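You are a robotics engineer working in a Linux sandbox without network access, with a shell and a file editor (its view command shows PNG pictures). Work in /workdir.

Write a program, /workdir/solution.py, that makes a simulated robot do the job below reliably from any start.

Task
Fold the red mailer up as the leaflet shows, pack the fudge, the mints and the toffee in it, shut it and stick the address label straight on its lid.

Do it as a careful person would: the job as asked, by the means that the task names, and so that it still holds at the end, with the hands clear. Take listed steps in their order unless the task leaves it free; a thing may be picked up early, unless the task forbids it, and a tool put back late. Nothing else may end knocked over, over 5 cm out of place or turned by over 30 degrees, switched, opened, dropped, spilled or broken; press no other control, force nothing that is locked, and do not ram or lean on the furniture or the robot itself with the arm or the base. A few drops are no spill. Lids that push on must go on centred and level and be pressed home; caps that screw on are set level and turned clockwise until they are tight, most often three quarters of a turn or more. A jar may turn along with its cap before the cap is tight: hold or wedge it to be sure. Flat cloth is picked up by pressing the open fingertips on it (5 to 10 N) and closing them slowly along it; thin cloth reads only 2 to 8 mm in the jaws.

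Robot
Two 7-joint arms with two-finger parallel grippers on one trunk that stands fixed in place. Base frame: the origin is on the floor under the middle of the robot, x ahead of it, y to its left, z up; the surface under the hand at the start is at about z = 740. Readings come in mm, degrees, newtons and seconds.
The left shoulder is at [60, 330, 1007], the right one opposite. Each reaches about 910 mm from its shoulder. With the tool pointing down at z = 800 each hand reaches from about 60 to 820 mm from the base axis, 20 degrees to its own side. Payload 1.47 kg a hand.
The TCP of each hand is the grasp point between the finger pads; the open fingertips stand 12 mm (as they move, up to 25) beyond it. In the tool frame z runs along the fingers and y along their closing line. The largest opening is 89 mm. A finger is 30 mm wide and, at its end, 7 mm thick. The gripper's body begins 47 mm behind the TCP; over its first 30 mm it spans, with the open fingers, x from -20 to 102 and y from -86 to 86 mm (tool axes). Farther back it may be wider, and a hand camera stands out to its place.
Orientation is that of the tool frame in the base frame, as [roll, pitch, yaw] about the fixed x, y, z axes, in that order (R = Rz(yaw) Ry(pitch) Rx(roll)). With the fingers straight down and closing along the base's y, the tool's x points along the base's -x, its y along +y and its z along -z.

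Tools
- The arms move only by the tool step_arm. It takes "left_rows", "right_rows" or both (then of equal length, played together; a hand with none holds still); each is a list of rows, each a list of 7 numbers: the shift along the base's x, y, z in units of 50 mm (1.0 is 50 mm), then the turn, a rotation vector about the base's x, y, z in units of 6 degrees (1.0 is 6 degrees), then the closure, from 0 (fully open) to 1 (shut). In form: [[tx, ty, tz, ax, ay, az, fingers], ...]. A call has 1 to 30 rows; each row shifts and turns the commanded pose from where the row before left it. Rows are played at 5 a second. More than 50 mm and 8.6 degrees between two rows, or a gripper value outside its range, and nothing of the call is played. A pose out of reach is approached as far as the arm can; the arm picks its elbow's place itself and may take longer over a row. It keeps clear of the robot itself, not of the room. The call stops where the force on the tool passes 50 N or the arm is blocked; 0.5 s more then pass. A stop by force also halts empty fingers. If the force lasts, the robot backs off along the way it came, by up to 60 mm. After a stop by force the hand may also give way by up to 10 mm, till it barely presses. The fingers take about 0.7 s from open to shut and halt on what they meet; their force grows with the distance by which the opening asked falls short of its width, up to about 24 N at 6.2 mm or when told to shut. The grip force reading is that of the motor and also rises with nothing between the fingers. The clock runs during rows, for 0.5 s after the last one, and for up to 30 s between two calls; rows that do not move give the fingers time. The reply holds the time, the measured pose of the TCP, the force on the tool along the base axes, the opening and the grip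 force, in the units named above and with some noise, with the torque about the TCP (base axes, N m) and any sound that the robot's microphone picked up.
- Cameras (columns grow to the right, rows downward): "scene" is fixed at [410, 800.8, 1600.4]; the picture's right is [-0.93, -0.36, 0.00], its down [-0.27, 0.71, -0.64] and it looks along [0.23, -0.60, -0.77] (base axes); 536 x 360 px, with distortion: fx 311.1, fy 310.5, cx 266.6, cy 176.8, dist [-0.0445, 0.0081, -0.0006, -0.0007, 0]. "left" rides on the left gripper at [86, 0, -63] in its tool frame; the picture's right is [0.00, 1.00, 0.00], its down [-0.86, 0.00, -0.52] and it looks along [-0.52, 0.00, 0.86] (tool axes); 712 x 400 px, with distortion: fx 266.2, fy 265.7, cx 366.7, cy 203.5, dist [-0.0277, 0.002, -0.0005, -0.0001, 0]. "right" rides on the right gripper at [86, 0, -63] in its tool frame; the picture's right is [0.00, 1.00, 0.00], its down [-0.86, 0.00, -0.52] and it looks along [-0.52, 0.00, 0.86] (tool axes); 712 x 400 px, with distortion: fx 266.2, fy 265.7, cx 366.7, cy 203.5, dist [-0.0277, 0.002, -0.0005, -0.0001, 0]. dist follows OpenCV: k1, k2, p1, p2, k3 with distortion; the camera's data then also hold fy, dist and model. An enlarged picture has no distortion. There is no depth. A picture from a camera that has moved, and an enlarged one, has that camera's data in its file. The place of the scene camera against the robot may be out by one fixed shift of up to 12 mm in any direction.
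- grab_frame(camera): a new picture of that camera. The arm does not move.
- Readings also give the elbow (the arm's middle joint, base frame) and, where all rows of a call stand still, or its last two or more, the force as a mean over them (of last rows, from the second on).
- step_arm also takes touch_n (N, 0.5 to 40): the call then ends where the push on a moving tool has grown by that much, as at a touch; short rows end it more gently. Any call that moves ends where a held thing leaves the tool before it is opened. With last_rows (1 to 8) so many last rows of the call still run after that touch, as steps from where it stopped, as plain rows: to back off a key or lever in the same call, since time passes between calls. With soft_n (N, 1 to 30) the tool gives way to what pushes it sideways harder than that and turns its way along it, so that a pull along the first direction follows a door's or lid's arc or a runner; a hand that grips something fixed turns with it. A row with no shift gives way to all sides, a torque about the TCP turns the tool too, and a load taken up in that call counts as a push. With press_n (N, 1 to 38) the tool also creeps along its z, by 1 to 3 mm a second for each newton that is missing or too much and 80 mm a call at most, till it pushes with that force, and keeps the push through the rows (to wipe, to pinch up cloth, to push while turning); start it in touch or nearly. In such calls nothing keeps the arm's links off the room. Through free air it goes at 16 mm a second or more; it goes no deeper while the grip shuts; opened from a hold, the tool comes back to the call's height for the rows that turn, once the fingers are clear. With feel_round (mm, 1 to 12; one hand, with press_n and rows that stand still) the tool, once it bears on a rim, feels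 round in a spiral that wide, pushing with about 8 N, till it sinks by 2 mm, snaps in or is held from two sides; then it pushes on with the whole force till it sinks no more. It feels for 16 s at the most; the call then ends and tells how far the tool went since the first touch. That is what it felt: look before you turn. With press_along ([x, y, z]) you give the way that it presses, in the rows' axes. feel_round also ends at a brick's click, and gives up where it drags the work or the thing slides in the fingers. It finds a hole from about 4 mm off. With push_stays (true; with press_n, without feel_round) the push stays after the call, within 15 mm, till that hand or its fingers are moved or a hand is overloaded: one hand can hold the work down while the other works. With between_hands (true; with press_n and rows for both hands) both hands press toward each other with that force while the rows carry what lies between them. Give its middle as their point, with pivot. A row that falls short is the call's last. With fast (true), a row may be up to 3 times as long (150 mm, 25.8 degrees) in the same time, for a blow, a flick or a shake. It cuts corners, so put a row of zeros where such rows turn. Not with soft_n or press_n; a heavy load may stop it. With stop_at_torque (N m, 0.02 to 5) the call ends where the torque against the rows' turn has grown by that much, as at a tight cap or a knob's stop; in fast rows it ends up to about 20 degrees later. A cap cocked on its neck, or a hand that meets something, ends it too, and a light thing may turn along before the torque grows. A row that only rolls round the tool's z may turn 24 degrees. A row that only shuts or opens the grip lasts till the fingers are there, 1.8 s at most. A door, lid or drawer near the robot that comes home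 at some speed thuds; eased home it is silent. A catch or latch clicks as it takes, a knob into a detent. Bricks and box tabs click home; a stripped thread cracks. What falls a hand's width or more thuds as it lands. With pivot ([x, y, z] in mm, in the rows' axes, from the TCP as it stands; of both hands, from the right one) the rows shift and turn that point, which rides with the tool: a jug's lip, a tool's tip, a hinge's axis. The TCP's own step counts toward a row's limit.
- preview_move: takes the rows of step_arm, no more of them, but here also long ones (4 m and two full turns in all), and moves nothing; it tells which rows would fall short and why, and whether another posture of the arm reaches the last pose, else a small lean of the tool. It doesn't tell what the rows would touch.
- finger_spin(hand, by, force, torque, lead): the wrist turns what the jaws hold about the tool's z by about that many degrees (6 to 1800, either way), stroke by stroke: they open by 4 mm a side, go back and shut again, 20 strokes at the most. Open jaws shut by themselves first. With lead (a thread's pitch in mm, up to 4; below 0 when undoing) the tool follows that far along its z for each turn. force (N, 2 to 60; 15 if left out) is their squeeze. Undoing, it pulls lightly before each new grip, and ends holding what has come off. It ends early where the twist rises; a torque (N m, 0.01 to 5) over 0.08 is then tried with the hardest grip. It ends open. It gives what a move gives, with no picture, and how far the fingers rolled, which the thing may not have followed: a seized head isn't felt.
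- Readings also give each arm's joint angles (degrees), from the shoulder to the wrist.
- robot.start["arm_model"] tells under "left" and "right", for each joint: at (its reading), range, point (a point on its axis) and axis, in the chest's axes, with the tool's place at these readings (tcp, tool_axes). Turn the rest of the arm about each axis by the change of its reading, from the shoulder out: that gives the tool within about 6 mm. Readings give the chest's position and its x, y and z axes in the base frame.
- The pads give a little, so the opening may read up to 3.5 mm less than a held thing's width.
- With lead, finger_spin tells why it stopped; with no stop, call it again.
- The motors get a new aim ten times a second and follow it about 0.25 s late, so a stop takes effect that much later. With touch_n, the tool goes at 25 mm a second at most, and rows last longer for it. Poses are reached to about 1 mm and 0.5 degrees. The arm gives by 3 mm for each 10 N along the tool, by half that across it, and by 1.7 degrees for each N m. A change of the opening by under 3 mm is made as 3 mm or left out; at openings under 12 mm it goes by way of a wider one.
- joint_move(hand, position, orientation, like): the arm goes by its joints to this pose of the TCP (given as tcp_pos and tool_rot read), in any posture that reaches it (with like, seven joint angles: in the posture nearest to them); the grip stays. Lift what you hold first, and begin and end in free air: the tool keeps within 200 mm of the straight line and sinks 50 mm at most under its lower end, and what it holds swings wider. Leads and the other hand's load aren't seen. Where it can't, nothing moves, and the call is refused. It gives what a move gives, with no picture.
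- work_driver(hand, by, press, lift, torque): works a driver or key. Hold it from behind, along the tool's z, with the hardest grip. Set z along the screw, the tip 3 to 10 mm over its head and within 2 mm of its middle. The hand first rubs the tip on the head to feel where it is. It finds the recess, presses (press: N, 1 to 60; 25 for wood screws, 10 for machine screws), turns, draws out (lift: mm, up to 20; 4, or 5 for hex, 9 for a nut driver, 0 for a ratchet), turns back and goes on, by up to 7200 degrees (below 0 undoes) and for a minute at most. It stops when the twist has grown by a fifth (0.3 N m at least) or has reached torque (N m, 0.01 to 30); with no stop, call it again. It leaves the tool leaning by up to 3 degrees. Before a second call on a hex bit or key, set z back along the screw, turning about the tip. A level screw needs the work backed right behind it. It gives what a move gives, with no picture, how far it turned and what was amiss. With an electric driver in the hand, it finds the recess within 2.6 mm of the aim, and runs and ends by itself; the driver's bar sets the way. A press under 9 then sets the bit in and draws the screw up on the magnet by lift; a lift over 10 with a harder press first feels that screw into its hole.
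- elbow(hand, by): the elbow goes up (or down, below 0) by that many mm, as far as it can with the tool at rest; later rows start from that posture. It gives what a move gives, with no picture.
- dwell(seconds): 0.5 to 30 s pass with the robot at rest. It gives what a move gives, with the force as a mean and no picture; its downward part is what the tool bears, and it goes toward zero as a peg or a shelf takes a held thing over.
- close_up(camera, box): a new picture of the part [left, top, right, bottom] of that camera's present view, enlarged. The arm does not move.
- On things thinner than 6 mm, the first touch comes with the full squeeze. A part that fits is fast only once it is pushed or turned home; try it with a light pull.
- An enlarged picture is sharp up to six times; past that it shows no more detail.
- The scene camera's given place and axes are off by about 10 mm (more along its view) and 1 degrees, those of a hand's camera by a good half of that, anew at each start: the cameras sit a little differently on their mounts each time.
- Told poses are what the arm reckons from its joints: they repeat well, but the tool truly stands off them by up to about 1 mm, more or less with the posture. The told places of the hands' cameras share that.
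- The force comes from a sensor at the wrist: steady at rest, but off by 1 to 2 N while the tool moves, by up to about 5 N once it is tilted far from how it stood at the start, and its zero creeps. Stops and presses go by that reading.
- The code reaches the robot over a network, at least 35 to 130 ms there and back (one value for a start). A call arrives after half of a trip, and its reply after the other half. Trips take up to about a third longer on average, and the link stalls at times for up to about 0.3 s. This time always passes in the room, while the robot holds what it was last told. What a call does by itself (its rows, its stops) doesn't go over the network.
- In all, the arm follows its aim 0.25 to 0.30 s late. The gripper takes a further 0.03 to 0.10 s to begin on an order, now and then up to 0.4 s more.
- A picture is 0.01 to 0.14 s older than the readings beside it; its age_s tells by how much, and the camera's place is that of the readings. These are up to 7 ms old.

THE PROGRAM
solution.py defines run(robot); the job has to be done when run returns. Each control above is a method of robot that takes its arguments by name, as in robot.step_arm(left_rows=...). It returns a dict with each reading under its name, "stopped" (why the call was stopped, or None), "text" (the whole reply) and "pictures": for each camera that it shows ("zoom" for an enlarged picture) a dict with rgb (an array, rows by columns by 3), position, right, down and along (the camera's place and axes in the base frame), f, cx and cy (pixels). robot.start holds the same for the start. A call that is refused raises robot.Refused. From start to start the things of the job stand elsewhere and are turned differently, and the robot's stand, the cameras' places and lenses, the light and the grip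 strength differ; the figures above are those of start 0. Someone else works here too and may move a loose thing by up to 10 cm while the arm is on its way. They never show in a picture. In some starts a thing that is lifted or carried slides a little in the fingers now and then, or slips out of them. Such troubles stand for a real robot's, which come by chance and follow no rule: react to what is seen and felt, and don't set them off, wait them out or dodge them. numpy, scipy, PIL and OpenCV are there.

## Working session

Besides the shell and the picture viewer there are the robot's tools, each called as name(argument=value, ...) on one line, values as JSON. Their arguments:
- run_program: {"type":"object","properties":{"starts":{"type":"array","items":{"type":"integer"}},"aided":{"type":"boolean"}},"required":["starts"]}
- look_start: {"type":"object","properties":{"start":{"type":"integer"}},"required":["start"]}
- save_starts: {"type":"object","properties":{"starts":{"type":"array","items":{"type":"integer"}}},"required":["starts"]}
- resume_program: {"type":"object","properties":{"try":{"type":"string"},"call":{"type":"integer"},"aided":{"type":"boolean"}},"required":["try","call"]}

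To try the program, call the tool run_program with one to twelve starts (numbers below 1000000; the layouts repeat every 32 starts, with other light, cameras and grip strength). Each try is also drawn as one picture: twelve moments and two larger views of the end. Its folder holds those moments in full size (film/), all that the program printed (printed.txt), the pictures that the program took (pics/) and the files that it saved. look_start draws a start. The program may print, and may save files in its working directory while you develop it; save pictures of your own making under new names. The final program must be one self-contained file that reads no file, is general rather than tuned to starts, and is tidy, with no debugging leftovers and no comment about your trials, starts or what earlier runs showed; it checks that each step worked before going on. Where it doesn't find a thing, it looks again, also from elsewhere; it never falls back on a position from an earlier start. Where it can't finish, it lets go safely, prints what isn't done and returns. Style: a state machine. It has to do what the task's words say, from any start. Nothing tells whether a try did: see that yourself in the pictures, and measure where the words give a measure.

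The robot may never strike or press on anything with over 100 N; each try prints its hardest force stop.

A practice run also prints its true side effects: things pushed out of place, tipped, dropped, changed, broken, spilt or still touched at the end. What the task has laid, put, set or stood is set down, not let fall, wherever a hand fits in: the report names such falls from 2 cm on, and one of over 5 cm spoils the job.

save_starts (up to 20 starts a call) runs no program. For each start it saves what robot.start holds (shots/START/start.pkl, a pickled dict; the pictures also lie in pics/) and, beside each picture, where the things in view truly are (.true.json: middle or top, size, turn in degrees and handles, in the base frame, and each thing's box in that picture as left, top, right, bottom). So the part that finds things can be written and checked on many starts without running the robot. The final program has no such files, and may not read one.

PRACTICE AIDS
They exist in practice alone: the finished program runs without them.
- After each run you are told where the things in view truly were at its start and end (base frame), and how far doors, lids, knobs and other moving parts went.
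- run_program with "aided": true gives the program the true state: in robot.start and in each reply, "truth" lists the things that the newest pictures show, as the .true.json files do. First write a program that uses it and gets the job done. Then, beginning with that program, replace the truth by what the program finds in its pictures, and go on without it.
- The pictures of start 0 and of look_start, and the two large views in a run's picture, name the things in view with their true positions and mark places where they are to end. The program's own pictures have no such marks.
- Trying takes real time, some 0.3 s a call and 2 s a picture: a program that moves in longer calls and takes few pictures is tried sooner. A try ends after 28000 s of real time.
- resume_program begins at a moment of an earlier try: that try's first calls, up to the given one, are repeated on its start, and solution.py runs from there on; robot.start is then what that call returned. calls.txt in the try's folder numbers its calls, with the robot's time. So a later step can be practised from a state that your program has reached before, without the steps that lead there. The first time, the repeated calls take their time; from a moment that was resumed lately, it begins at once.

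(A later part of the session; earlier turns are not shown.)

View /workdir/pics/m.png

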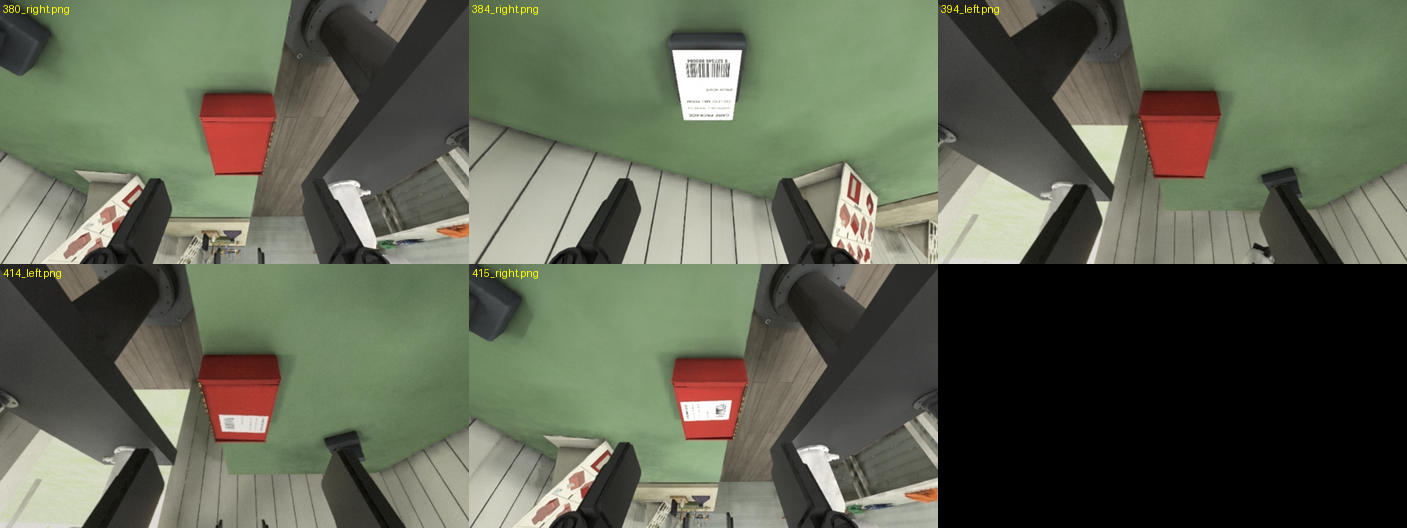

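```bash
cd /workdir && wc -l src/*.py && cat build.py && cat src/a_base.py src/b_motion.py
```

```text
  140 src/a_base.py
  193 src/b_motion.py
   83 src/c_model.py
  279 src/d_sight.py
  189 src/e_paths.py
  157 src/f_plan.py
  595 src/g_job.py
 1636 total
"""build.py [final] | [stop=GOAL] [resume=RUN:CALL]"""
import sys,dev,glob,pickle,base64,zlib
a=dict(x.split('=') if '=' in x else (x,1) for x in sys.argv[1:])
s=dev.core()
if 'final' not in a:
    R=''
    if 'resume' in a:
        r,c=a['resume'].split(':'); d=glob.glob(f'/workdir/runs/{r}*')[0]
        R=base64.b64encode(zlib.compress(pickle.load(open(d+'/snaps.pkl','rb'))[int(c)])).decode(); print(d,'resume call',int(c)-sum('REFUSED' in l and int(l.split()[0])<=int(c) for l in open(d+'/log.txt')))
    s+=open('/workdir/tail_dev.py').read()+f"STOP={a.get('stop','')!r}\nRESUME={R!r}\nMOST={a.get('most',4)}\n"
    if 'extra' in a: s+=open(a['extra']).read()
open('/workdir/solution.py','w').write(s); compile(s,'s','exec')
"""Fold a roll-end mailer, pack three sweets in it, shut it and label it.

Lengths are in mm and angles in degrees. The mailer has a frame of its own: u runs along its
length, v from the front wall to the back wall and z up from the table. Hand paths are written
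for the right hand in that frame and are mirrored for the left one.
"""
import math
import re
from collections import Counter, namedtuple

import cv2
import numpy as np
from scipy.spatial.transform import Rotation

TABLE = 740.0
OPEN = 88.7
LEFT, RIGHT = HANDS = ("left", "right")
SIDE = {LEFT: -1, RIGHT: 1}
OTHER = {LEFT: RIGHT, RIGHT: LEFT}

Pose = namedtuple("Pose", "tip axes gap")


class Trouble(Exception):
    """A step did not go as planned."""


# ------------------------------------------------------------------ geometry

def sind(angle):
    return math.sin(math.radians(angle))


def cosd(angle):
    return math.cos(math.radians(angle))


def wrap(angle, period=360):
    return (angle + period / 2) % period - period / 2


def ramp(x, xs, ys):
    return float(np.interp(x, xs, ys))


def turn(x=0.0, y=0.0, z=0.0):
    """The rotation with this rotation vector."""
    return cv2.Rodrigues(np.radians([x, y, z]))[0]


def turn_vector(rotation):
    return np.degrees(Rotation.from_matrix(rotation).as_rotvec())


def tool(camera, out=0.0, back=0.0):
    """Fingers down, the camera on the side at angle `camera`, the wrist leaning to +u and +v."""
    return turn(-back, out, 0) @ turn(z=camera) @ np.diag([1.0, -1, -1])


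def at(u, v, z, axes, gap=0.0):
    """A pose, given by the point midway between the fingertips."""
    return Pose(np.array([u, v, z], float), axes, gap)


def shifted(pose, u=0.0, v=0.0, z=0.0, gap=None):
    return Pose(pose.tip + [u, v, z], pose.axes, pose.gap if gap is None else gap)


def swung(pose, centre, rotation):
    return Pose(centre + rotation @ (pose.tip - centre), rotation @ pose.axes, pose.gap)


def finger_reach(gap):
    """How far the fingertips stand beyond the TCP."""
    return 55 * math.sqrt(1 - ((gap - 18) / 110) ** 2) - 30.55


def tcp_of(pose):
    return pose.tip - pose.axes[:, 2] * finger_reach(pose.gap)


def lean_and_spin(axes):
    """The tool's axes as a spin about the vertical followed by a lean."""
    x, y, z = -axes[:, 2]
    lean = np.array([-y, x, 0]) * math.degrees(math.atan2(math.hypot(x, y), z)) / max(math.hypot(x, y), 1e-9)
    camera = turn(*-lean) @ axes[:, 0]
    return lean, math.degrees(math.atan2(camera[1], camera[0]))


def steps_needed(a, b, step, twist):
    (lean_a, spin_a), (lean_b, spin_b) = lean_and_spin(a.axes), lean_and_spin(b.axes)
    angle = max(np.linalg.norm(turn_vector(b.axes @ a.axes.T)),
                1.1 * math.hypot(np.linalg.norm(lean_b - lean_a), wrap(spin_b - spin_a)))
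    length = max(np.linalg.norm(b.tip - a.tip), np.linalg.norm(tcp_of(b) - tcp_of(a)))
    return max(1, math.ceil(max(length / step, angle / twist) - 1e-3))


def between(a, b, count):
    """`count` even steps from pose a to pose b."""
    (lean_a, spin_a), (lean_b, spin_b) = lean_and_spin(a.axes), lean_and_spin(b.axes)
    return [Pose(a.tip + (b.tip - a.tip) * t,
                 turn(*(lean_a + (lean_b - lean_a) * t)) @ tool(spin_a + wrap(spin_b - spin_a) * t),
                 a.gap + (b.gap - a.gap) * t) for t in np.arange(1, count + 1) / count]


def densely(poses, step=30, twist=8):
    dense = [poses[0]]
    for pose in poses[1:]:
        dense += between(dense[-1], pose, steps_needed(dense[-1], pose, step, twist))
    return dense


class Frame:
    """A place and heading on the table."""

    def __init__(self, x, y, yaw):
        self.x, self.y, self.yaw = float(x), float(y), wrap(float(yaw))
        self.origin, self.axes = np.array([x, y, TABLE], float), turn(z=yaw)

    def world(self, points):
        return self.origin + np.asarray(points, float) @ self.axes.T

    def local(self, points):
        return (np.asarray(points, float) - self.origin) @ self.axes

    def place(self, poses, side=1):
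        """Poses of this frame in the base frame; side -1 mirrors them in u."""
        if not isinstance(poses, Pose):
            return [self.place(pose, side) for pose in poses]
        axes = self.axes @ np.diag([side, 1.0, 1])
        return Pose(self.origin + axes @ poses.tip, axes @ poses.axes @ np.diag([1.0, side, 1]), poses.gap)

    def offset(self, other):
        """How far the other frame is shifted and turned from this one."""
        return math.hypot(other.x - self.x, other.y - self.y), abs(wrap(other.yaw - self.yaw))


ROOM = Frame(0, 0, -90)


# ------------------------------------------------------------------ arms

class Arm:
    """Kinematics of one arm, worked out for many postures at once."""

    def __init__(self, start, hand):
        model, chest = start["arm_model"][hand], np.array(start["chest position"])
        self.side = SIDE[hand]
        self.zero = np.array(model["at"])
        self.low, self.high = np.array(model["range"], float).T
        self.points = np.array(model["point"]) + chest
        self.axes = np.array(model["axis"]) / np.linalg.norm(model["axis"], axis=1)[:, None]
        self.cross = np.array([np.cross(np.eye(3), axis) for axis in self.axes])
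        self.tcp, self.tool = np.array(model["tcp"]) + chest, np.array(model["tool_axes"]).T

    def forward(self, joints):
        """TCP, tool axes, joint points and joint axes of each posture."""
        angles = np.radians(joints - self.zero)[..., None, None]
        turns = np.eye(3) + np.sin(angles) * self.cross + (1 - np.cos(angles)) * (self.cross @ self.cross)
        rotation, shift = np.tile(np.eye(3), (len(joints), 1, 1)), np.zeros((len(joints), 3))
        points, axes = [], []
        for k, (point, axis) in enumerate(zip(self.points, self.axes)):
            points.append(rotation @ point + shift)
            axes.append(rotation @ axis)
            rotation = rotation @ turns[:, k]
            shift = points[-1] - rotation @ point
        return rotation @ self.tcp + shift, rotation @ self.tool, np.stack(points, 1), np.stack(axes, 1)

    def step(self, joints, pose, pull=None):
        """The smallest joint step towards a pose, as the arm's own controller takes it."""
        tcp, axes, points, joint_axes = self.forward(joints)
        jacobian = np.concatenate([np.cross(joint_axes, tcp[:, None] - points), 200 * joint_axes], 2)
        error = np.hstack([tcp_of(pose) - tcp,
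                           200 * Rotation.from_matrix(pose.axes @ axes.transpose(0, 2, 1)).as_rotvec()])
        rows = jacobian.transpose(0, 2, 1)
        inverse = jacobian @ np.linalg.inv(rows @ jacobian + 25 * np.eye(6))
        change = np.degrees(inverse @ error[..., None])
        if pull is not None:
            change += (np.eye(7) - inverse @ rows) @ pull[..., None]
        change = change[..., 0] / np.maximum(1, np.abs(change).max(1) / 15)
        return np.clip(joints + change, self.low, self.high), np.linalg.norm(error, axis=1), points

    def postures(self, pose):
        """Postures for a pose, with the elbow from upright to far out and the hand rolled either way."""
        likes = np.array([[20 - 0.9 * swing, -10 + 0.3 * swing, swing, 120, 0, 60, roll]
                          for swing in (-150, -125, -105, -85, -60, -30, 0, 25) for roll in (-110, 110)], float)
        joints = likes
        for k in range(45):
            joints, _, _ = self.step(joints, pose, 0.3 * (likes - joints) * [1, 1, 1, 0, 0, 0, 0] if k < 35 else None)
        return joints

    def margins(self, joints, poses):
        """For each posture, how far it keeps from any limit while the tool follows the poses."""
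        worst = np.full(len(joints), 30.0)
        for pose in densely(poses, 35, 7):
            for _ in range(3):
                joints, error, points = self.step(joints, pose)
            elbow = points[:, 3]
            worst = np.min([worst, (joints - self.low).min(1), (self.high - joints).min(1),
                            2 * (175 - joints[:, 3]), joints[:, 3] - 25, 12 + np.abs(joints[:, 5]), 40 - 30 * error,
                            (-self.side * elbow[:, 1] - 110) / 3, (elbow[:, 2] - TABLE - 170) / 3], 0)
        return worst


def home_pose(hand, like, spin=0):
    """A pose in free air on the hand's own side, spun about as the given one."""
    return Pose(np.array([390, -260 * SIDE[hand], TABLE + 320]), tool(lean_and_spin(like.axes)[1] + spin), like.gap)


def over(start, end, high):
    """The way up to this height above the table, across and down again."""
    return [shifted(pose, z=max(0, TABLE + high - pose.tip[2])) for pose in (start, end)] + [end]


class Hands:
    """Moves both hands through poses and keeps track of what was commanded."""

    def __init__(self, robot):
        self.robot, self.reading = robot, robot.start
        self.arms = {hand: Arm(robot.start, hand) for hand in HANDS}
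        self.aim = {hand: self.measured(hand) for hand in HANDS}
        self.heard = ""

    def gap(self, hand):
        return min(OPEN, max(0.0, self.reading[hand + "_finger_gap"]))

    def force(self, hand):
        return np.array(self.reading.get(hand + "_mean force", self.reading[hand + "_force"]), float)

    def joints(self, hand):
        return np.array([self.reading[hand + "_joint angles"]], float)

    def measured(self, hand, gap=None):
        axes = Rotation.from_euler("xyz", self.reading[hand + "_tool_rot"], degrees=True).as_matrix()
        gap = self.gap(hand) if gap is None else gap
        return Pose(np.array(self.reading[hand + "_tcp_pos"]) + axes[:, 2] * finger_reach(gap), axes, gap)

    def resync(self, hand):
        """Take the aim from the readings, allowing for how the arm gives under load."""
        pose = self.measured(hand, self.aim[hand].gap)
        load = pose.axes.T @ self.force(hand)
        give = pose.axes @ (load * [0.15, 0.15, 0.33]) if np.linalg.norm(load) > 2.5 else 0
        self.aim[hand] = pose._replace(tip=pose.tip - give)

    def move(self, ways, step=45, twist=8.4, wait=0, carrying=False, **options):
        """Take each hand through its poses, in step with the other.

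        True if a touch, or the loss of what is carried, ended the move early.
        """
        ways = {hand: [way] if isinstance(way, Pose) else list(way) for hand, way in ways.items()}
        length = max(map(len, ways.values())) + wait
        ways = {hand: way + way[-1:] * (length - len(way)) for hand, way in ways.items()}
        while any(ways.values()):
            paths = {hand: [self.aim[hand]] for hand in ways}
            for poses in zip(*ways.values()):
                legs = [(path[-1], pose) for path, pose in zip(paths.values(), poses)]
                count = max(steps_needed(*leg, step, twist) for leg in legs)
                for path, leg in zip(paths.values(), legs):
                    path += between(*leg, count)
            done, touched = self.play({hand: path[1:31] for hand, path in paths.items()}, options)
            if touched or carrying and "left the tool" in self.reading["text"]:
                return True
            ways = {hand: path[done + 1:] for hand, path in paths.items()}
        return False

    def play(self, paths, options):
        """One call of step_arm. Tells how many of the poses are behind it and whether a touch ended it."""
        rows = {hand + "_rows": [[*((tcp_of(b) - tcp_of(a)) / 50).tolist(),
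                                  *(turn_vector(b.axes @ a.axes.T) / 6).tolist(),
                                  min(1.0, max(0.0, 1 - float(b.gap) / OPEN))]
                                 for a, b in zip([self.aim[hand]] + path, path)] for hand, path in paths.items()}
        self.reading = self.robot.step_arm(**rows, **options)
        text, stopped = self.reading["text"], self.reading["stopped"]
        self.heard += " ".join(re.findall(r"heard: (.*)", text))
        row = re.search(r"stopped in row (\d+)", text)
        done = int(row.group(1)) - 1 if row else len(next(iter(paths.values())))
        short = re.search(r"short by ([\d.]+) mm and ([\d.]+) deg", text)
        for hand, path in paths.items():
            self.aim[hand] = path[min(done, len(path) - 1)]
            if stopped or short or "press_n" in options:
                self.resync(hand)
        if short and max(map(float, short.groups())) > 4:
            raise Trouble("a pose is out of reach")
        if not stopped or "left the tool" in text:
            return done, False
        if "touch_n" in options:
            return done, True
        raise Trouble("an arm was stopped: " + str(stopped))

    def by(self, hand, x=0.0, y=0.0, z=0.0, gap=None):
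        return shifted(self.aim[hand], x, y, z, gap)

    def jaws(self, hand, gap, wait=1):
        self.move({hand: self.by(hand, gap=gap)}, wait=wait)

    def press(self, hand, force, stay=False, rows=6):
        """Push straight down; with `stay` the push lasts until that hand moves again."""
        self.move({hand: self.aim[hand]}, wait=rows, press_n=force, press_along=[0, 0, -1],
                  **({"push_stays": True} if stay else {}))

    def ease(self, hand, poses):
        """How far the arm keeps from its limits along the poses, in the posture that suits them best."""
        arm, home = self.arms[hand], home_pose(hand, poses[0])
        return arm.margins(arm.postures(home), [home] + over(home, poses[0], 130) + poses).max()

    def bring(self, plans, high=130):
        """Lift each hand to this height and take it to the first of its poses, in a posture fit for them all."""
        ways = {}
        for hand, poses in plans.items():
            arm, way = self.arms[hand], over(self.aim[hand], poses[0], high)
            margin = arm.margins(self.joints(hand), [self.aim[hand]] + way + poses)[0]
            if margin < 8:
                home = home_pose(hand, poses[0])._replace(gap=self.aim[hand].gap)
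                joints = arm.postures(home)
                margins = arm.margins(joints, [home] + over(home, poses[0], high) + poses)
                if margins.max() > margin + 2:
                    self.move({hand: max(([way[0], home_pose(hand, self.aim[hand], spin)] for spin in (0, 35, -35)),
                                         key=lambda out: min(8, arm.margins(self.joints(hand), out)[0]))})
                    self.repose(hand, home, joints[margins.argmax()])
                    way = over(home, poses[0], high)
            ways[hand] = way
        self.move(ways)

    def repose(self, hand, pose, joints):
        self.reading = self.robot.joint_move(
            hand=hand, position=tcp_of(pose).tolist(), like=joints.tolist(),
            orientation=Rotation.from_matrix(pose.axes).as_euler("xyz", degrees=True).tolist())
        self.aim[hand] = pose
        self.resync(hand)
        if self.reading["stopped"]:
            raise Trouble("an arm was stopped: " + str(self.reading["stopped"]))
```

```bash
cd /workdir && cat src/g_job.py
```

```text
# ------------------------------------------------------------------ the job

def either(crease, low, high):
    """The settings that a crease may have."""
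    return [{crease: float(angle)} for angle in range(low, high + 1, 10)]


def wall_settings(wall):
    """The same for the front or back wall, whose ears splay out when it is folded far over."""
    return [{**setting, **{f"{hand} {wall} ear": ear for hand in HANDS}}
            for setting in either(wall, 0, 110) for ear in (0.0, -20.0, -40.0)]


class Cell:
    """What is known about the things on the table, and the looks and small moves that all steps share."""

    def __init__(self, robot):
        self.robot, self.hands = robot, Hands(robot)
        self.mounts = {hand: np.zeros(6) for hand in HANDS}
        self.box = self.edge = self.easel = self.label = None
        self.sweets, self.packed, self.unsure = {}, [], []

    # ---- what is where

    @property
    def frame(self):
        return frame_of(self.box)

    def of(self, hand, poses):
        """Poses of the mailer's frame for this hand."""
        return self.frame.place(poses, SIDE[hand])

    def edge_v(self):
        """Where the table's edge runs in the mailer's frame."""
        return self.edge[0] + self.edge[1] * self.box["y"] - self.box["x"]

    def fixed(self):
        return ([Obstacle(self.easel, 275, 0.25)] if self.easel is not None else []) + (
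            [block(self.label, STAND)] if self.label else [])

    def loose(self, but=None):
        return [block(state, SWEETS[name]) for name, state in self.sweets.items() if name not in self.packed + [but]]

    def panels(self):
        return [Obstacle(np.vstack([face.rim + 2 * face.skin, face.rim - 2 * face.skin])[:, :2],
                         face.rim[:, 2].max() - TABLE) for face in mailer_faces(self.box)]

    def near(self, state, reach=170):
        return np.hypot(GRID[..., 0] - state["x"], GRID[..., 1] - state["y"]) < reach

    def open_table(self):
        where = on_table(self.edge)
        if self.easel is not None:
            where &= Obstacle(self.easel, 275).distances(np.dstack([GRID, np.zeros(GRID.shape[:2])])) > 10
        return where

    # ---- looking

    def view(self, hand):
        return View(self.robot.grab_frame(camera=hand)["pictures"][hand], self.mounts[hand])

    def look(self, poses, high=130):
        self.hands.bring({hand: [pose] for hand, pose in poses.items()}, high)
        return [self.view(hand) for hand in poses]

    def look_round(self, poses):
        return [view for pose in poses for view in self.look({hand: ROOM.place(pose, SIDE[hand]) for hand in HANDS}, 290)]

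    def watch(self, hands=HANDS, glance=()):
        """Look at the mailer again: it may have been moved, and the creases that were worked on have changed."""
        glances = [self.view(hand) for hand in glance]
        for pose in (WATCH, WATCH_HIGH, None):
            if pose:
                middle = square(*self.frame.world([0, 40, 0])[:2] - [40, 0])
                views = self.look({hand: middle.place(pose, SIDE[hand]) for hand in hands})
            elif hands == HANDS:
                views = self.look_round(SURVEY[1:])
            box, met = fit_mailer(views + glances * (pose is WATCH), self.box, self.unsure)
            if met > 0.45:
                moved, self.box = self.frame.offset(frame_of(box))[0], box
                if moved < 60 or not pose:
                    self.unsure = []
                    return
        raise Trouble("the mailer isn't where it was")

    def find_things(self, views):
        where = self.open_table()
        for name in SWEETS:
            found = name not in self.packed and find_sweet(views, name, where)
            if found:
                self.sweets[name] = found
        self.label = find_label(views, where) or self.label
        return self.label and len(self.sweets) == len(SWEETS)

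    def hover(self, find, state, plan):
        """Look at a thing from where its plan starts, till it is found to lie where the plan expects it."""
        for _ in range(4):
            hand, poses = plan(state)
            self.hands.bring({hand: poses}, 270)
            seen = find([self.view(hand)], self.near(state) & self.open_table())
            if not seen:
                seen = find(self.look_round(SURVEY + SEARCH), self.open_table())
                if not seen:
                    break
            elif math.hypot(seen["x"] - state["x"], seen["y"] - state["y"]) < 25:
                return seen, hand
            state = seen
        raise Trouble("a thing isn't to be found")

    # ---- choosing

    def rating(self, hand, poses, obstacles):
        return min(self.hands.ease(hand, poses), room(swept(poses), obstacles))

    def worker(self, work, support=None):
        """The hand that has more room for this work while the other one gives that support."""
        def rated(hand):
            ratings = [self.rating(hand, self.of(hand, work), self.fixed())]
            if support:
                ratings.append(self.rating(OTHER[hand], self.of(OTHER[hand], support), self.fixed()))
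            return sorted(ratings)

        return max((RIGHT, LEFT), key=rated)

    # ---- small moves

    def follow(self, hand, poses, **options):
        return self.hands.move({hand: self.of(hand, poses)}, **options)

    def start(self, hand, poses, then=(), high=130):
        """Go to the first of the poses and on through the others, in a posture that also suits what follows."""
        self.hands.bring({hand: self.of(hand, [*poses, *then])}, high)
        if poses[1:]:
            self.follow(hand, poses[1:])

    def lift(self, hand, height=60):
        self.hands.move({hand: self.hands.by(hand, z=height)})

    def drag(self, ways, force):
        """Press the fingertips on what lies under them and take it along; then make up for the arms' give."""
        hands = self.hands
        hands.move({hand: hands.by(hand, z=-12) for hand in ways}, step=4, touch_n=2)
        pressing = {"press_n": force, "press_along": [0, 0, -1]}
        hands.move({hand: hands.aim[hand] for hand in ways}, wait=5, **pressing)

        def level(hand, pose):
            return shifted(pose, z=hands.aim[hand].tip[2] - pose.tip[2])

        hands.move({hand: [level(hand, pose) for pose in way] for hand, way in ways.items()},
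                   step=12, twist=3, wait=1, **pressing)
        lags = {hand: np.clip(way[-1].tip - hands.measured(hand).tip, -6, 6)[:2] for hand, way in ways.items()}
        hands.move({hand: level(hand, shifted(way[-1], *lags[hand])) for hand, way in ways.items()}, wait=1, **pressing)
        hands.move({hand: hands.by(hand, z=60) for hand in ways})

    def overfold(self, hand, end, first, target):
        """Fold a wall down by steps till it is so far over that it will spring back to upright."""
        angle = first
        for _ in range(9):
            self.follow(hand, [overfold(end, angle)], step=4, wait=1)
            reached = overfold_angle(end, self.frame.local(self.hands.measured(hand).tip))
            if reached > target - 1 or self.hands.force(hand)[2] > 34:
                return
            angle += min(12, 1.3 * (target - reached))

    def grip(self, hand, astride, shut, high):
        """Take hold of an upright panel."""
        self.start(hand, astride, high=high)
        self.follow(hand, [shut], step=1, wait=3)
        if not 1 < self.hands.gap(hand) < 9:
            raise Trouble("the fingers haven't got the card")

    def fold(self, hand, approach, fold, leave):
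        self.start(hand, approach, fold + leave)
        self.follow(hand, fold, step=12, wait=2)
        self.follow(hand, leave, step=20)

    def sweet_finder(self, name):
        return lambda views, where: find_sweet(views, name, where)

    def slide_aside(self, name, busy):
        """Slide a sweet to where it is out of the way and can be gripped."""
        size = SWEETS[name]

        def way(state):
            goal = parking_place(state, size, busy, self.loose(name) + self.panels(), self.fixed(), self.edge)
            return slide_way(state, goal), goal

        def plan(state):
            poses = way(state)[0]
            return (LEFT if state["y"] > self.box["y"] else RIGHT), [shifted(poses[0], gap=OPEN)] + poses

        state, hand = self.hover(self.sweet_finder(name), self.sweets[name], plan)
        poses, goal = way(state)
        self.hands.move({hand: [poses[0], shifted(poses[1], z=4)]})
        self.drag({hand: poses[2:3]}, 4)
        self.hands.move({hand: shifted(poses[3], gap=OPEN)}, wait=1)
        self.sweets[name] = find_sweet([self.view(hand)], name, self.near(goal, 260) & self.open_table()) or goal

    def retreat(self):
        """Let go of the card and draw both hands back along their fingers, then up."""
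        hands = self.hands
        for hand in HANDS:
            hands.resync(hand)
            pose = hands.aim[hand]
            if pose.tip[2] < TABLE + 200:
                if pose.gap < 1 < hands.gap(hand) < 15:
                    hands.jaws(hand, 26)
                hands.move({hand: hands.by(hand, *(-70 * pose.axes[:, 2]))}, step=20)


class Job(Cell):
    """A state machine. `decide` checks what has been achieved and names the step that is due."""

    def __init__(self, robot):
        super().__init__(robot)
        self.places, self.labelled = None, False
        self.done, self.visits = set(), Counter()

    def run(self):
        state = self.decide
        while state:
            try:
                state = state()
            except (Trouble, self.robot.Refused) as trouble:
                print(f"{state.__name__}: {trouble}")
                self.visits["trouble"] += 1
                state = self.recover if self.visits["trouble"] < 12 else None
        self.finish()

    def goals(self):
        """What is to be done, in its order: the words for it, whether it holds, and the step towards it."""
        def folded(part, least):
            return all(self.box[crease] > least for crease in CREASES if crease.endswith(part))

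        return (("find the things", lambda: self.places, self.survey),
                ("raise the back wall", lambda: folded("back", 76), self.raise_back),
                ("raise the front wall", lambda: folded("front", 76), self.raise_front),
                ("fold the ears", lambda: folded("ear", 40), self.fold_ears),
                ("fold the side walls", lambda: folded("outer", 80), self.fold_side),
                ("pack the sweets", lambda: len(self.packed) == len(SWEETS), self.pack),
                ("fold the wings", lambda: folded("wing", 70), self.fold_wing),
                ("shut the lid", lambda: folded("lid", 85), self.shut_lid),
                ("stick on the label", lambda: self.labelled, self.stick_label))

    def decide(self):
        for goal, holds, step in self.goals():
            if goal not in self.done and not holds():
                self.visits[goal] += 1
                return step if self.visits[goal] <= 9 else None
            self.done.add(goal)
        return None

    def check(self):
        self.watch()
        return self.decide

    def recover(self):
        self.retreat()
        return self.check if self.places else self.decide

    def finish(self):
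        try:
            self.retreat()
            self.hands.bring({hand: [ROOM.place(REST, SIDE[hand])] for hand in HANDS}, 270)
        except (Trouble, self.robot.Refused) as trouble:
            print(f"finish: {trouble}")
        left = [goal for goal, _, _ in self.goals() if goal not in self.done]
        print("Not done: " + ", ".join(left) if left else "The mailer is packed, shut and labelled.")

    # ---- getting ready

    def survey(self):
        views = self.look_round(SURVEY)
        if find_blank(views) is None:
            views += self.look_round(SEARCH)
        blank = find_blank(views)
        if blank is None:
            raise Trouble("no flat mailer is to be seen")
        self.box, met = calibrate(views, self.mounts, blank)
        self.edge = find_table_edge(views[4:])
        if met < 0.4 or self.edge is None:
            raise Trouble("the mailer or the table's edge can't be made out")
        self.easel = find_easel(views, self.box, on_table(self.edge))
        if not self.find_things(views) and not self.find_things(views + self.look_round(SEARCH)):
            raise Trouble("a sweet or the label isn't to be seen")
        self.places = work_places(self.edge, self.fixed())
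        return self.decide

    def in_place(self):
        shift, angle = self.frame.offset(self.places[0])
        return shift < 14 and angle < 2.5 and -6 < self.edge_v() - OVERHANG < 4

    def clear_table(self):
        """Slide the sweets out of the way of the blank and of the hands."""
        first, second = self.places
        route = drag_route(self.box, first, self.edge, self.fixed(), self.loose())
        busy = np.vstack([mailer_swept(self.box, route + [second]), work_points(second, BOX_WORK)])
        for name in sorted(self.sweets, key=lambda name: -abs(self.sweets[name]["y"])):
            if self.visits[name] < 2 and room(busy, [block(self.sweets[name], SWEETS[name])]) < 5:
                self.visits[name] += 1
                self.slide_aside(name, busy)
                return self.clear_table
        return self.place_blank

    def place_blank(self):
        """Two fingertips drag the blank square to the table's edge, with its front wall overhanging."""
        for _ in range(9):
            self.watch()
            if self.in_place():
                return self.lift_lid if self.box["back"] < 35 else self.decide
            route = drag_route(self.box, self.places[0], self.edge, self.fixed(), self.loose())
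            frames = [frame for frame in frames_along(route, 30, 6) if self.frame.offset(frame)[1] <= 62]
            turned = wrap(frames[-1].yaw - self.frame.yaw)
            across = 0 if self.frame.offset(self.places[0])[1] <= 45 else wrap(-90 - turned / 2 - self.frame.yaw)
            grips = [Frame(*frame.world([0, -12, 0])[:2], frame.yaw + across) for frame in frames]
            ways = {hand: [grip.place(DRAGGER, SIDE[hand]) for grip in grips] for hand in HANDS}
            self.hands.bring(ways, 100)
            self.drag(ways, 7)
            self.box.update(x=frames[-1].x, y=frames[-1].y, yaw=frames[-1].yaw)
        raise Trouble("the blank doesn't come to its place")

    # ---- front and back wall

    def raise_back(self):
        return self.clear_table if self.box["back"] < 35 else self.crease_back

    def lift_lid(self):
        """One hand tips the blank over the table's edge, so that the other gets under the lid and raises it."""
        hands, edge = self.hands, self.edge_v()
        level = seesaw(edge, 0)
        aside = shifted(level, 60, 0, 130)._replace(axes=tool(90))
        hand = self.worker(UNDER_LID + LID_ARC[:5], [shifted(level, z=60), seesaw(edge, 27)])
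        holder = OTHER[hand]
        self.unsure = [either("back", 0, 70)]
        self.start(holder, [aside, shifted(level, z=60), shifted(level, z=8)], [seesaw(edge, 27)])
        self.start(hand, UNDER_LID[:1], UNDER_LID + BACK_WALL_DOWN)
        self.follow(holder, [level], step=3, wait=1)
        self.follow(holder, [seesaw(edge, tilt) for tilt in (9, 18, 27)], twist=3, wait=2)
        self.follow(hand, UNDER_LID[1:], step=15)
        self.follow(holder, [seesaw(edge, tilt) for tilt in (18, 9, 0, -3)], twist=3, wait=1)
        hands.press(holder, 16, stay=True)
        self.follow(hand, LID_ARC[:5], step=12, wait=1)
        self.follow(hand, LID_ARC[3::-1] + [BESIDE_LID], step=20)
        hands.move({holder: [hands.by(holder, z=60), self.of(holder, aside)]})
        return self.check

    def crease_back(self):
        """The back wall is folded far over, so that it springs back to upright."""
        behind = swung(LID_ARC[0], np.array([0, 59, 0]), turn(x=self.box["back"] - 48))._replace(axes=LIFTER)
        way = [shifted(behind, 105), behind] + [pose for pose in BACK_WALL_DOWN[1:] if pose.tip[1] < behind.tip[1]]
        hand = self.worker(way + BACK_WALL_FREE, ON_SIDE_PANEL)
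        self.unsure = [wall_settings("back")]
        self.start(OTHER[hand], ON_SIDE_PANEL)
        self.hands.press(OTHER[hand], 22, stay=True)
        self.start(hand, way[:1], way + BACK_WALL_FREE)
        self.follow(hand, way[1:-1], step=15)
        self.follow(hand, way[-1:], step=8)
        self.overfold(hand, 1, 135, 158)
        self.follow(hand, BACK_WALL_FREE, step=15)
        return self.check

    def raise_front(self):
        overhangs = -95 < self.edge_v() < -62 and self.frame.offset(self.places[0])[1] < 10
        return self.crease_front if overhangs or self.box["front"] > 30 else self.place_blank

    def crease_front(self):
        """A finger scoops the front wall up from below the table's edge and folds it far over."""
        hand = self.worker(TO_FRONT + SCOOP + FRONT_WALL_UP, ON_FLOOR)
        self.unsure = [wall_settings("front")]
        self.start(OTHER[hand], ON_FLOOR, high=200)
        self.hands.press(OTHER[hand], 25, stay=True)
        self.start(hand, TO_FRONT, SCOOP + FRONT_WALL_UP + FRONT_WALL_FREE)
        self.follow(hand, SCOOP, step=4)
        self.follow(hand, FRONT_WALL_UP, step=6)
        self.overfold(hand, -1, 150, 164)
        self.follow(hand, FRONT_WALL_FREE, step=12)
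        self.follow(OTHER[hand], ON_FLOOR[1::-1])
        return self.check

    # ---- ears and side walls

    def hold_in_place(self, hand):
        """Grip the front wall, and slide the mailer to where both arms have room if it isn't there."""
        self.grip(hand, ASTRIDE_FRONT, GRIP_FRONT, 130)
        shift, angle = self.frame.offset(self.places[1])
        if shift > 20 or angle > 6:
            frames = frames_along([self.frame, self.places[1]])
            self.hands.move({hand: [frame.place(GRIP_FRONT, SIDE[hand]) for frame in frames]}, step=15, wait=1)
            self.box.update(x=frames[-1].x, y=frames[-1].y, yaw=frames[-1].yaw)
            self.watch([OTHER[hand]])

    def let_go_front(self, hand):
        self.hands.jaws(hand, 30, wait=2)
        self.follow(hand, [shifted(GRIP_FRONT, 30, 0, 90, 30)])

    def fold_ears(self):
        hand = RIGHT if min(self.box["right back ear"], self.box["right front ear"]) <= 40 else LEFT
        self.hold_in_place(OTHER[hand])
        self.unsure = [[{ear: 90.0}] + either(ear, -50, 10) for ear in (f"{hand} back ear", f"{hand} front ear")]
        for end in (1, -1):
            self.fold(hand, *ear_fold(end))
        self.square_back(hand)
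        self.let_go_front(OTHER[hand])
        return self.check

    def square_back(self, hand):
        """Push the back wall upright, so that its ears lie on the floor."""
        self.unsure.append(either("back", 70, 90))
        self.start(hand, BEHIND_LID[:1], BEHIND_LID)
        self.follow(hand, BEHIND_LID[1:], step=20, wait=3)
        self.follow(hand, BEHIND_LID[1::-1], step=30)

    def fold_side(self):
        """A finger gets under the side panel, raises it and rolls it over the ears."""
        hand = LEFT if self.box["left outer"] <= 80 else RIGHT
        holder = OTHER[hand]
        self.hold_in_place(holder)
        self.unsure = [[side_wall(hand, *angles) for angles in ((90, 86, 94), (55, 37, 68), (40, 37, 68), (45, 0, 0), (0, 0, 0))]]
        if self.box["back"] < 86:
            self.square_back(hand)
        level = self.hands.aim[holder]
        tipped = swung(level, self.frame.world([103 * SIDE[holder], 0, 0]), turn(*self.frame.axes[:, 1] * 6 * SIDE[holder]))
        self.start(hand, TO_SIDE[:1], TO_SIDE + UNDER_SIDE + SIDE_UP + SIDE_OVER + SIDE_IN)
        self.hands.move({hand: self.of(hand, TO_SIDE[1]), holder: tipped})
        self.hands.move({hand: self.of(hand, UNDER_SIDE), holder: [tipped, tipped, level]}, step=15)
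        self.follow(hand, SIDE_UP, step=20, wait=1)
        self.follow(hand, SIDE_OVER, step=10, wait=1)
        self.follow(hand, SIDE_IN, step=3, wait=1)
        self.latch(hand)
        self.follow(hand, OFF_SIDE[:1], wait=2)
        self.follow(hand, OFF_SIDE[1:])
        self.let_go_front(holder)
        self.watch(glance=[hand])
        return self.decide

    def latch(self, hand):
        """The jaws hold the double wall loosely together and the palm presses its tabs into the floor."""
        hands = self.hands
        hands.heard = ""
        for force in (12, 18):
            for gap in (10.3, 9.6, 11, 8.9):
                self.follow(hand, SIDE_IN[-1:], wait=1)
                hands.jaws(hand, gap, wait=3)
                hands.press(hand, force, rows=8)
                if "click" not in hands.heard:
                    hands.move({hand: hands.by(hand, gap=15)}, wait=3, press_n=force, press_along=[0, 0, -1])
                if "click" in hands.heard:
                    return

    # ---- packing

    def carry_way(self, hand, grasp, u):
        """From a grasp round the upright lid to above a place in the mailer."""
        way = [shifted(grasp, z=95, gap=0)]
        beside, behind, _ = self.frame.local(grasp.tip) * [SIDE[hand], 1, 1]
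        if behind > 59:
            way.append(way[0]._replace(tip=self.frame.world([max(beside, 270) * SIDE[hand], behind, 100])))
        if beside > 110 or behind > 59:
            way.append(self.of(hand, at(220, -25, 100, PACKER)))
        return way + [self.of(hand, at(u, 3, 100, PACKER))]

    def best_grasp(self, name, state):
        """The hand for a sweet, its way down to it and into the mailer, and how much room that leaves."""
        hand = LEFT if state["y"] > self.box["y"] else RIGHT
        obstacles = self.fixed() + self.loose(name) + self.panels()
        ways = [(way + self.carry_way(hand, way[-1], 0), room(swept(way), obstacles))
                for way in grasps(state, SWEETS[name])]
        return hand, *max(((way, min(clearance, self.hands.ease(hand, way))) for way, clearance in ways),
                          key=lambda rated: min(15, rated[1]) - rated[0][0].axes[0, 0])

    def pick(self, name):
        """Grip a sweet by its narrow sides. Tells which hand has it."""
        hands, size = self.hands, SWEETS[name]
        state, hand = self.hover(self.sweet_finder(name), self.sweets[name], lambda state: self.best_grasp(name, state)[:2])
        self.sweets[name] = state
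        way = max(grasps(state, size), key=lambda way: way[0].axes[:, 0] @ hands.aim[hand].axes[:, 0])
        hands.move({hand: way[:2]})
        if hands.move({hand: way[2]}, step=5, touch_n=10):
            raise Trouble(f"the fingers have landed on the {name}")
        hands.jaws(hand, size[1])
        hands.jaws(hand, 0, wait=2)
        if abs(hands.gap(hand) - size[1]) > 6:
            hands.jaws(hand, way[2].gap)
            raise Trouble(f"the fingers haven't got the {name}")
        return hand

    def carry(self, hand, name, u):
        """Set the gripped sweet down in the mailer; if it meets a wall, try a little to either side."""
        hands = self.hands
        hands.move({hand: self.carry_way(hand, hands.aim[hand], u)}, step=30, carrying=True)
        self.sweets[name].update(x=hands.aim[hand].tip[0], y=hands.aim[hand].tip[1])
        for v in (3, 11, -5, 19, -13):
            if hands.gap(hand) < 10:
                raise Trouble(f"the {name} slipped out")
            self.follow(hand, [at(u, v, 72, PACKER)])
            self.follow(hand, [at(u, v, 3, PACKER)], step=5, touch_n=4)
            if hands.aim[hand].tip[2] < TABLE + 25:
                break
        hands.jaws(hand, SWEETS[name][1] + 6, wait=2)
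        hands.move({hand: [hands.by(hand, z=70), self.of(hand, at(u, -10, 120, PACKER, 70))]}, step=25, wait=1)

    def pack(self):
        """Two sweets go in side by side and are pushed apart; the narrowest goes between them."""
        name = min((name for name in SWEETS if name not in self.packed), key=lambda name: name == "mints")
        hand, _, rating = self.best_grasp(name, self.sweets[name])
        if rating < 4 and self.visits[name + " freed"] < 2:
            self.visits[name + " freed"] += 1
            self.slide_aside(name, work_points(self.frame, BOX_WORK))
            return self.pack
        taken = [self.frame.local(frame_of(self.sweets[other]).origin)[0] for other in self.packed]
        if len(taken) == 2:
            self.start(hand, SPREAD[:2], high=200)
            self.follow(hand, SPREAD[2:-2], step=3, wait=2)
            self.follow(hand, SPREAD[-2:])
            self.watch()
        hand = self.pick(name)
        self.carry(hand, name, 0 if len(taken) == 2 else -37 * np.sign(taken[0]) * SIDE[hand] if taken else 37)
        seen = find_sweet([self.view(hand)], name, self.near(self.box, 110))
        if not seen or (np.abs(self.frame.local(frame_of(seen).origin)[:2]) > [85, 35]).any():
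            raise Trouble(f"the {name} isn't in the mailer")
        self.sweets[name] = seen
        self.packed.append(name)
        return self.check

    # ---- the lid

    def fold_wing(self):
        hand = RIGHT if self.box["right wing"] <= 70 else LEFT
        holder = OTHER[hand]
        self.unsure = [either(f"{hand} wing", -20, 110)]
        self.grip(holder, ASTRIDE_FLAP, shifted(ASTRIDE_FLAP[-1], gap=0), 270)
        self.fold(hand, *wing_fold())
        self.hands.jaws(holder, 50, wait=2)
        self.follow(holder, [ASTRIDE_FLAP[0], shifted(ASTRIDE_FLAP[0], 150, -40)])
        return self.check

    def shut_lid(self):
        """One hand backs the mailer; the other creases the flap, tucks it in and presses the lid home."""
        hand = self.worker(tuck() + OFF_FLAP + ON_LID, BACKSTOP)
        holder = OTHER[hand]
        self.unsure = [[{"lid": lid, "flap": flap} for lid, flap in ((91.0, 88.0), (30.0, 58.0), (0.0, 10.0))]]
        self.start(holder, BACKSTOP)
        if self.box["lid"] < 15:
            self.grip(hand, ASTRIDE_FLAP, kink(0, 0), 270)
            self.follow(hand, [kink(-3, 12), kink(-6, 24), kink(-6, 36), kink(0, 18, 0)], step=6, twist=5, wait=1)
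            self.hands.jaws(hand, 40)
            self.follow(hand, [shifted(kink(0, 18, 0), 20, -18, 60, 40)])
            way = tuck()
        else:
            way = tuck(self.box["lid"], self.box["flap"])
        self.start(hand, way[:1], way + OFF_FLAP, high=270)
        self.follow(hand, way[1:], step=6, wait=1)
        self.follow(hand, OFF_FLAP + ON_LID[:1], step=20)
        self.follow(hand, ON_LID[1:], step=5, touch_n=12)
        self.lift(hand)
        self.follow(holder, [shifted(BACKSTOP[-1], v=25), BACKSTOP[0]])
        return self.check

    # ---- the label

    def stick_label(self):
        """One hand peels the label off its stand and lays it on the lid; the other presses it down."""
        hands = self.hands
        hand = LEFT if self.label["y"] > self.box["y"] else RIGHT
        helper, side = OTHER[hand], SIDE[hand]
        self.label, _ = self.hover(find_label, self.label, lambda label: (hand, [frame_of(label).place(OVER_LABEL, side)]))
        stand = frame_of(self.label)
        axes = max((tool(camera, 0, -lean) for lean in (45, 35, 25) for camera in (180, 0)), key=lambda axes: min(
            8, hands.ease(hand, stand.place(label_pick(axes), side) + self.of(hand, label_lay(axes, side)))))
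        pick, lay = stand.place(label_pick(axes), side), label_lay(axes, side)
        hands.bring({hand: pick + self.of(hand, lay)}, 160)
        hands.move({hand: pick[1]}, step=25)
        hands.move({hand: pick[2]}, step=8, wait=1)
        hands.move({hand: pick[3]}, step=2, wait=3)
        hands.move({hand: hands.by(hand, z=45)}, step=4)
        self.lift(hand, 40)
        self.watch([helper])
        self.follow(hand, lay[:1], step=25)
        self.follow(hand, lay[1:], step=4, wait=1)
        u = LABEL_SPOT * SIDE[helper]
        self.start(helper, [at(u + 80, 40, 130, SMOOTHER), at(u, 28, 80, SMOOTHER)])
        self.follow(helper, [at(u, 28, 55, SMOOTHER)], step=4, touch_n=4)
        self.follow(hand, [shifted(lay[-1], z=2, gap=14)], wait=3)
        self.follow(hand, [shifted(lay[-1], 0, -25, 14, 14), shifted(lay[-1], 0, -40, 32, 14)], step=8)
        self.follow(hand, [shifted(lay[-1], 150, -40, 110, 14)._replace(axes=tool(90))])
        for v in (28, 0, -30):
            self.follow(helper, [at(u, v, 72, SMOOTHER)])
            self.follow(helper, [at(u, v, 50, SMOOTHER)], step=4, touch_n=7)
            self.lift(helper, 12)
        self.labelled = True
        return self.check


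def run(robot):
    Job(robot).run()
```

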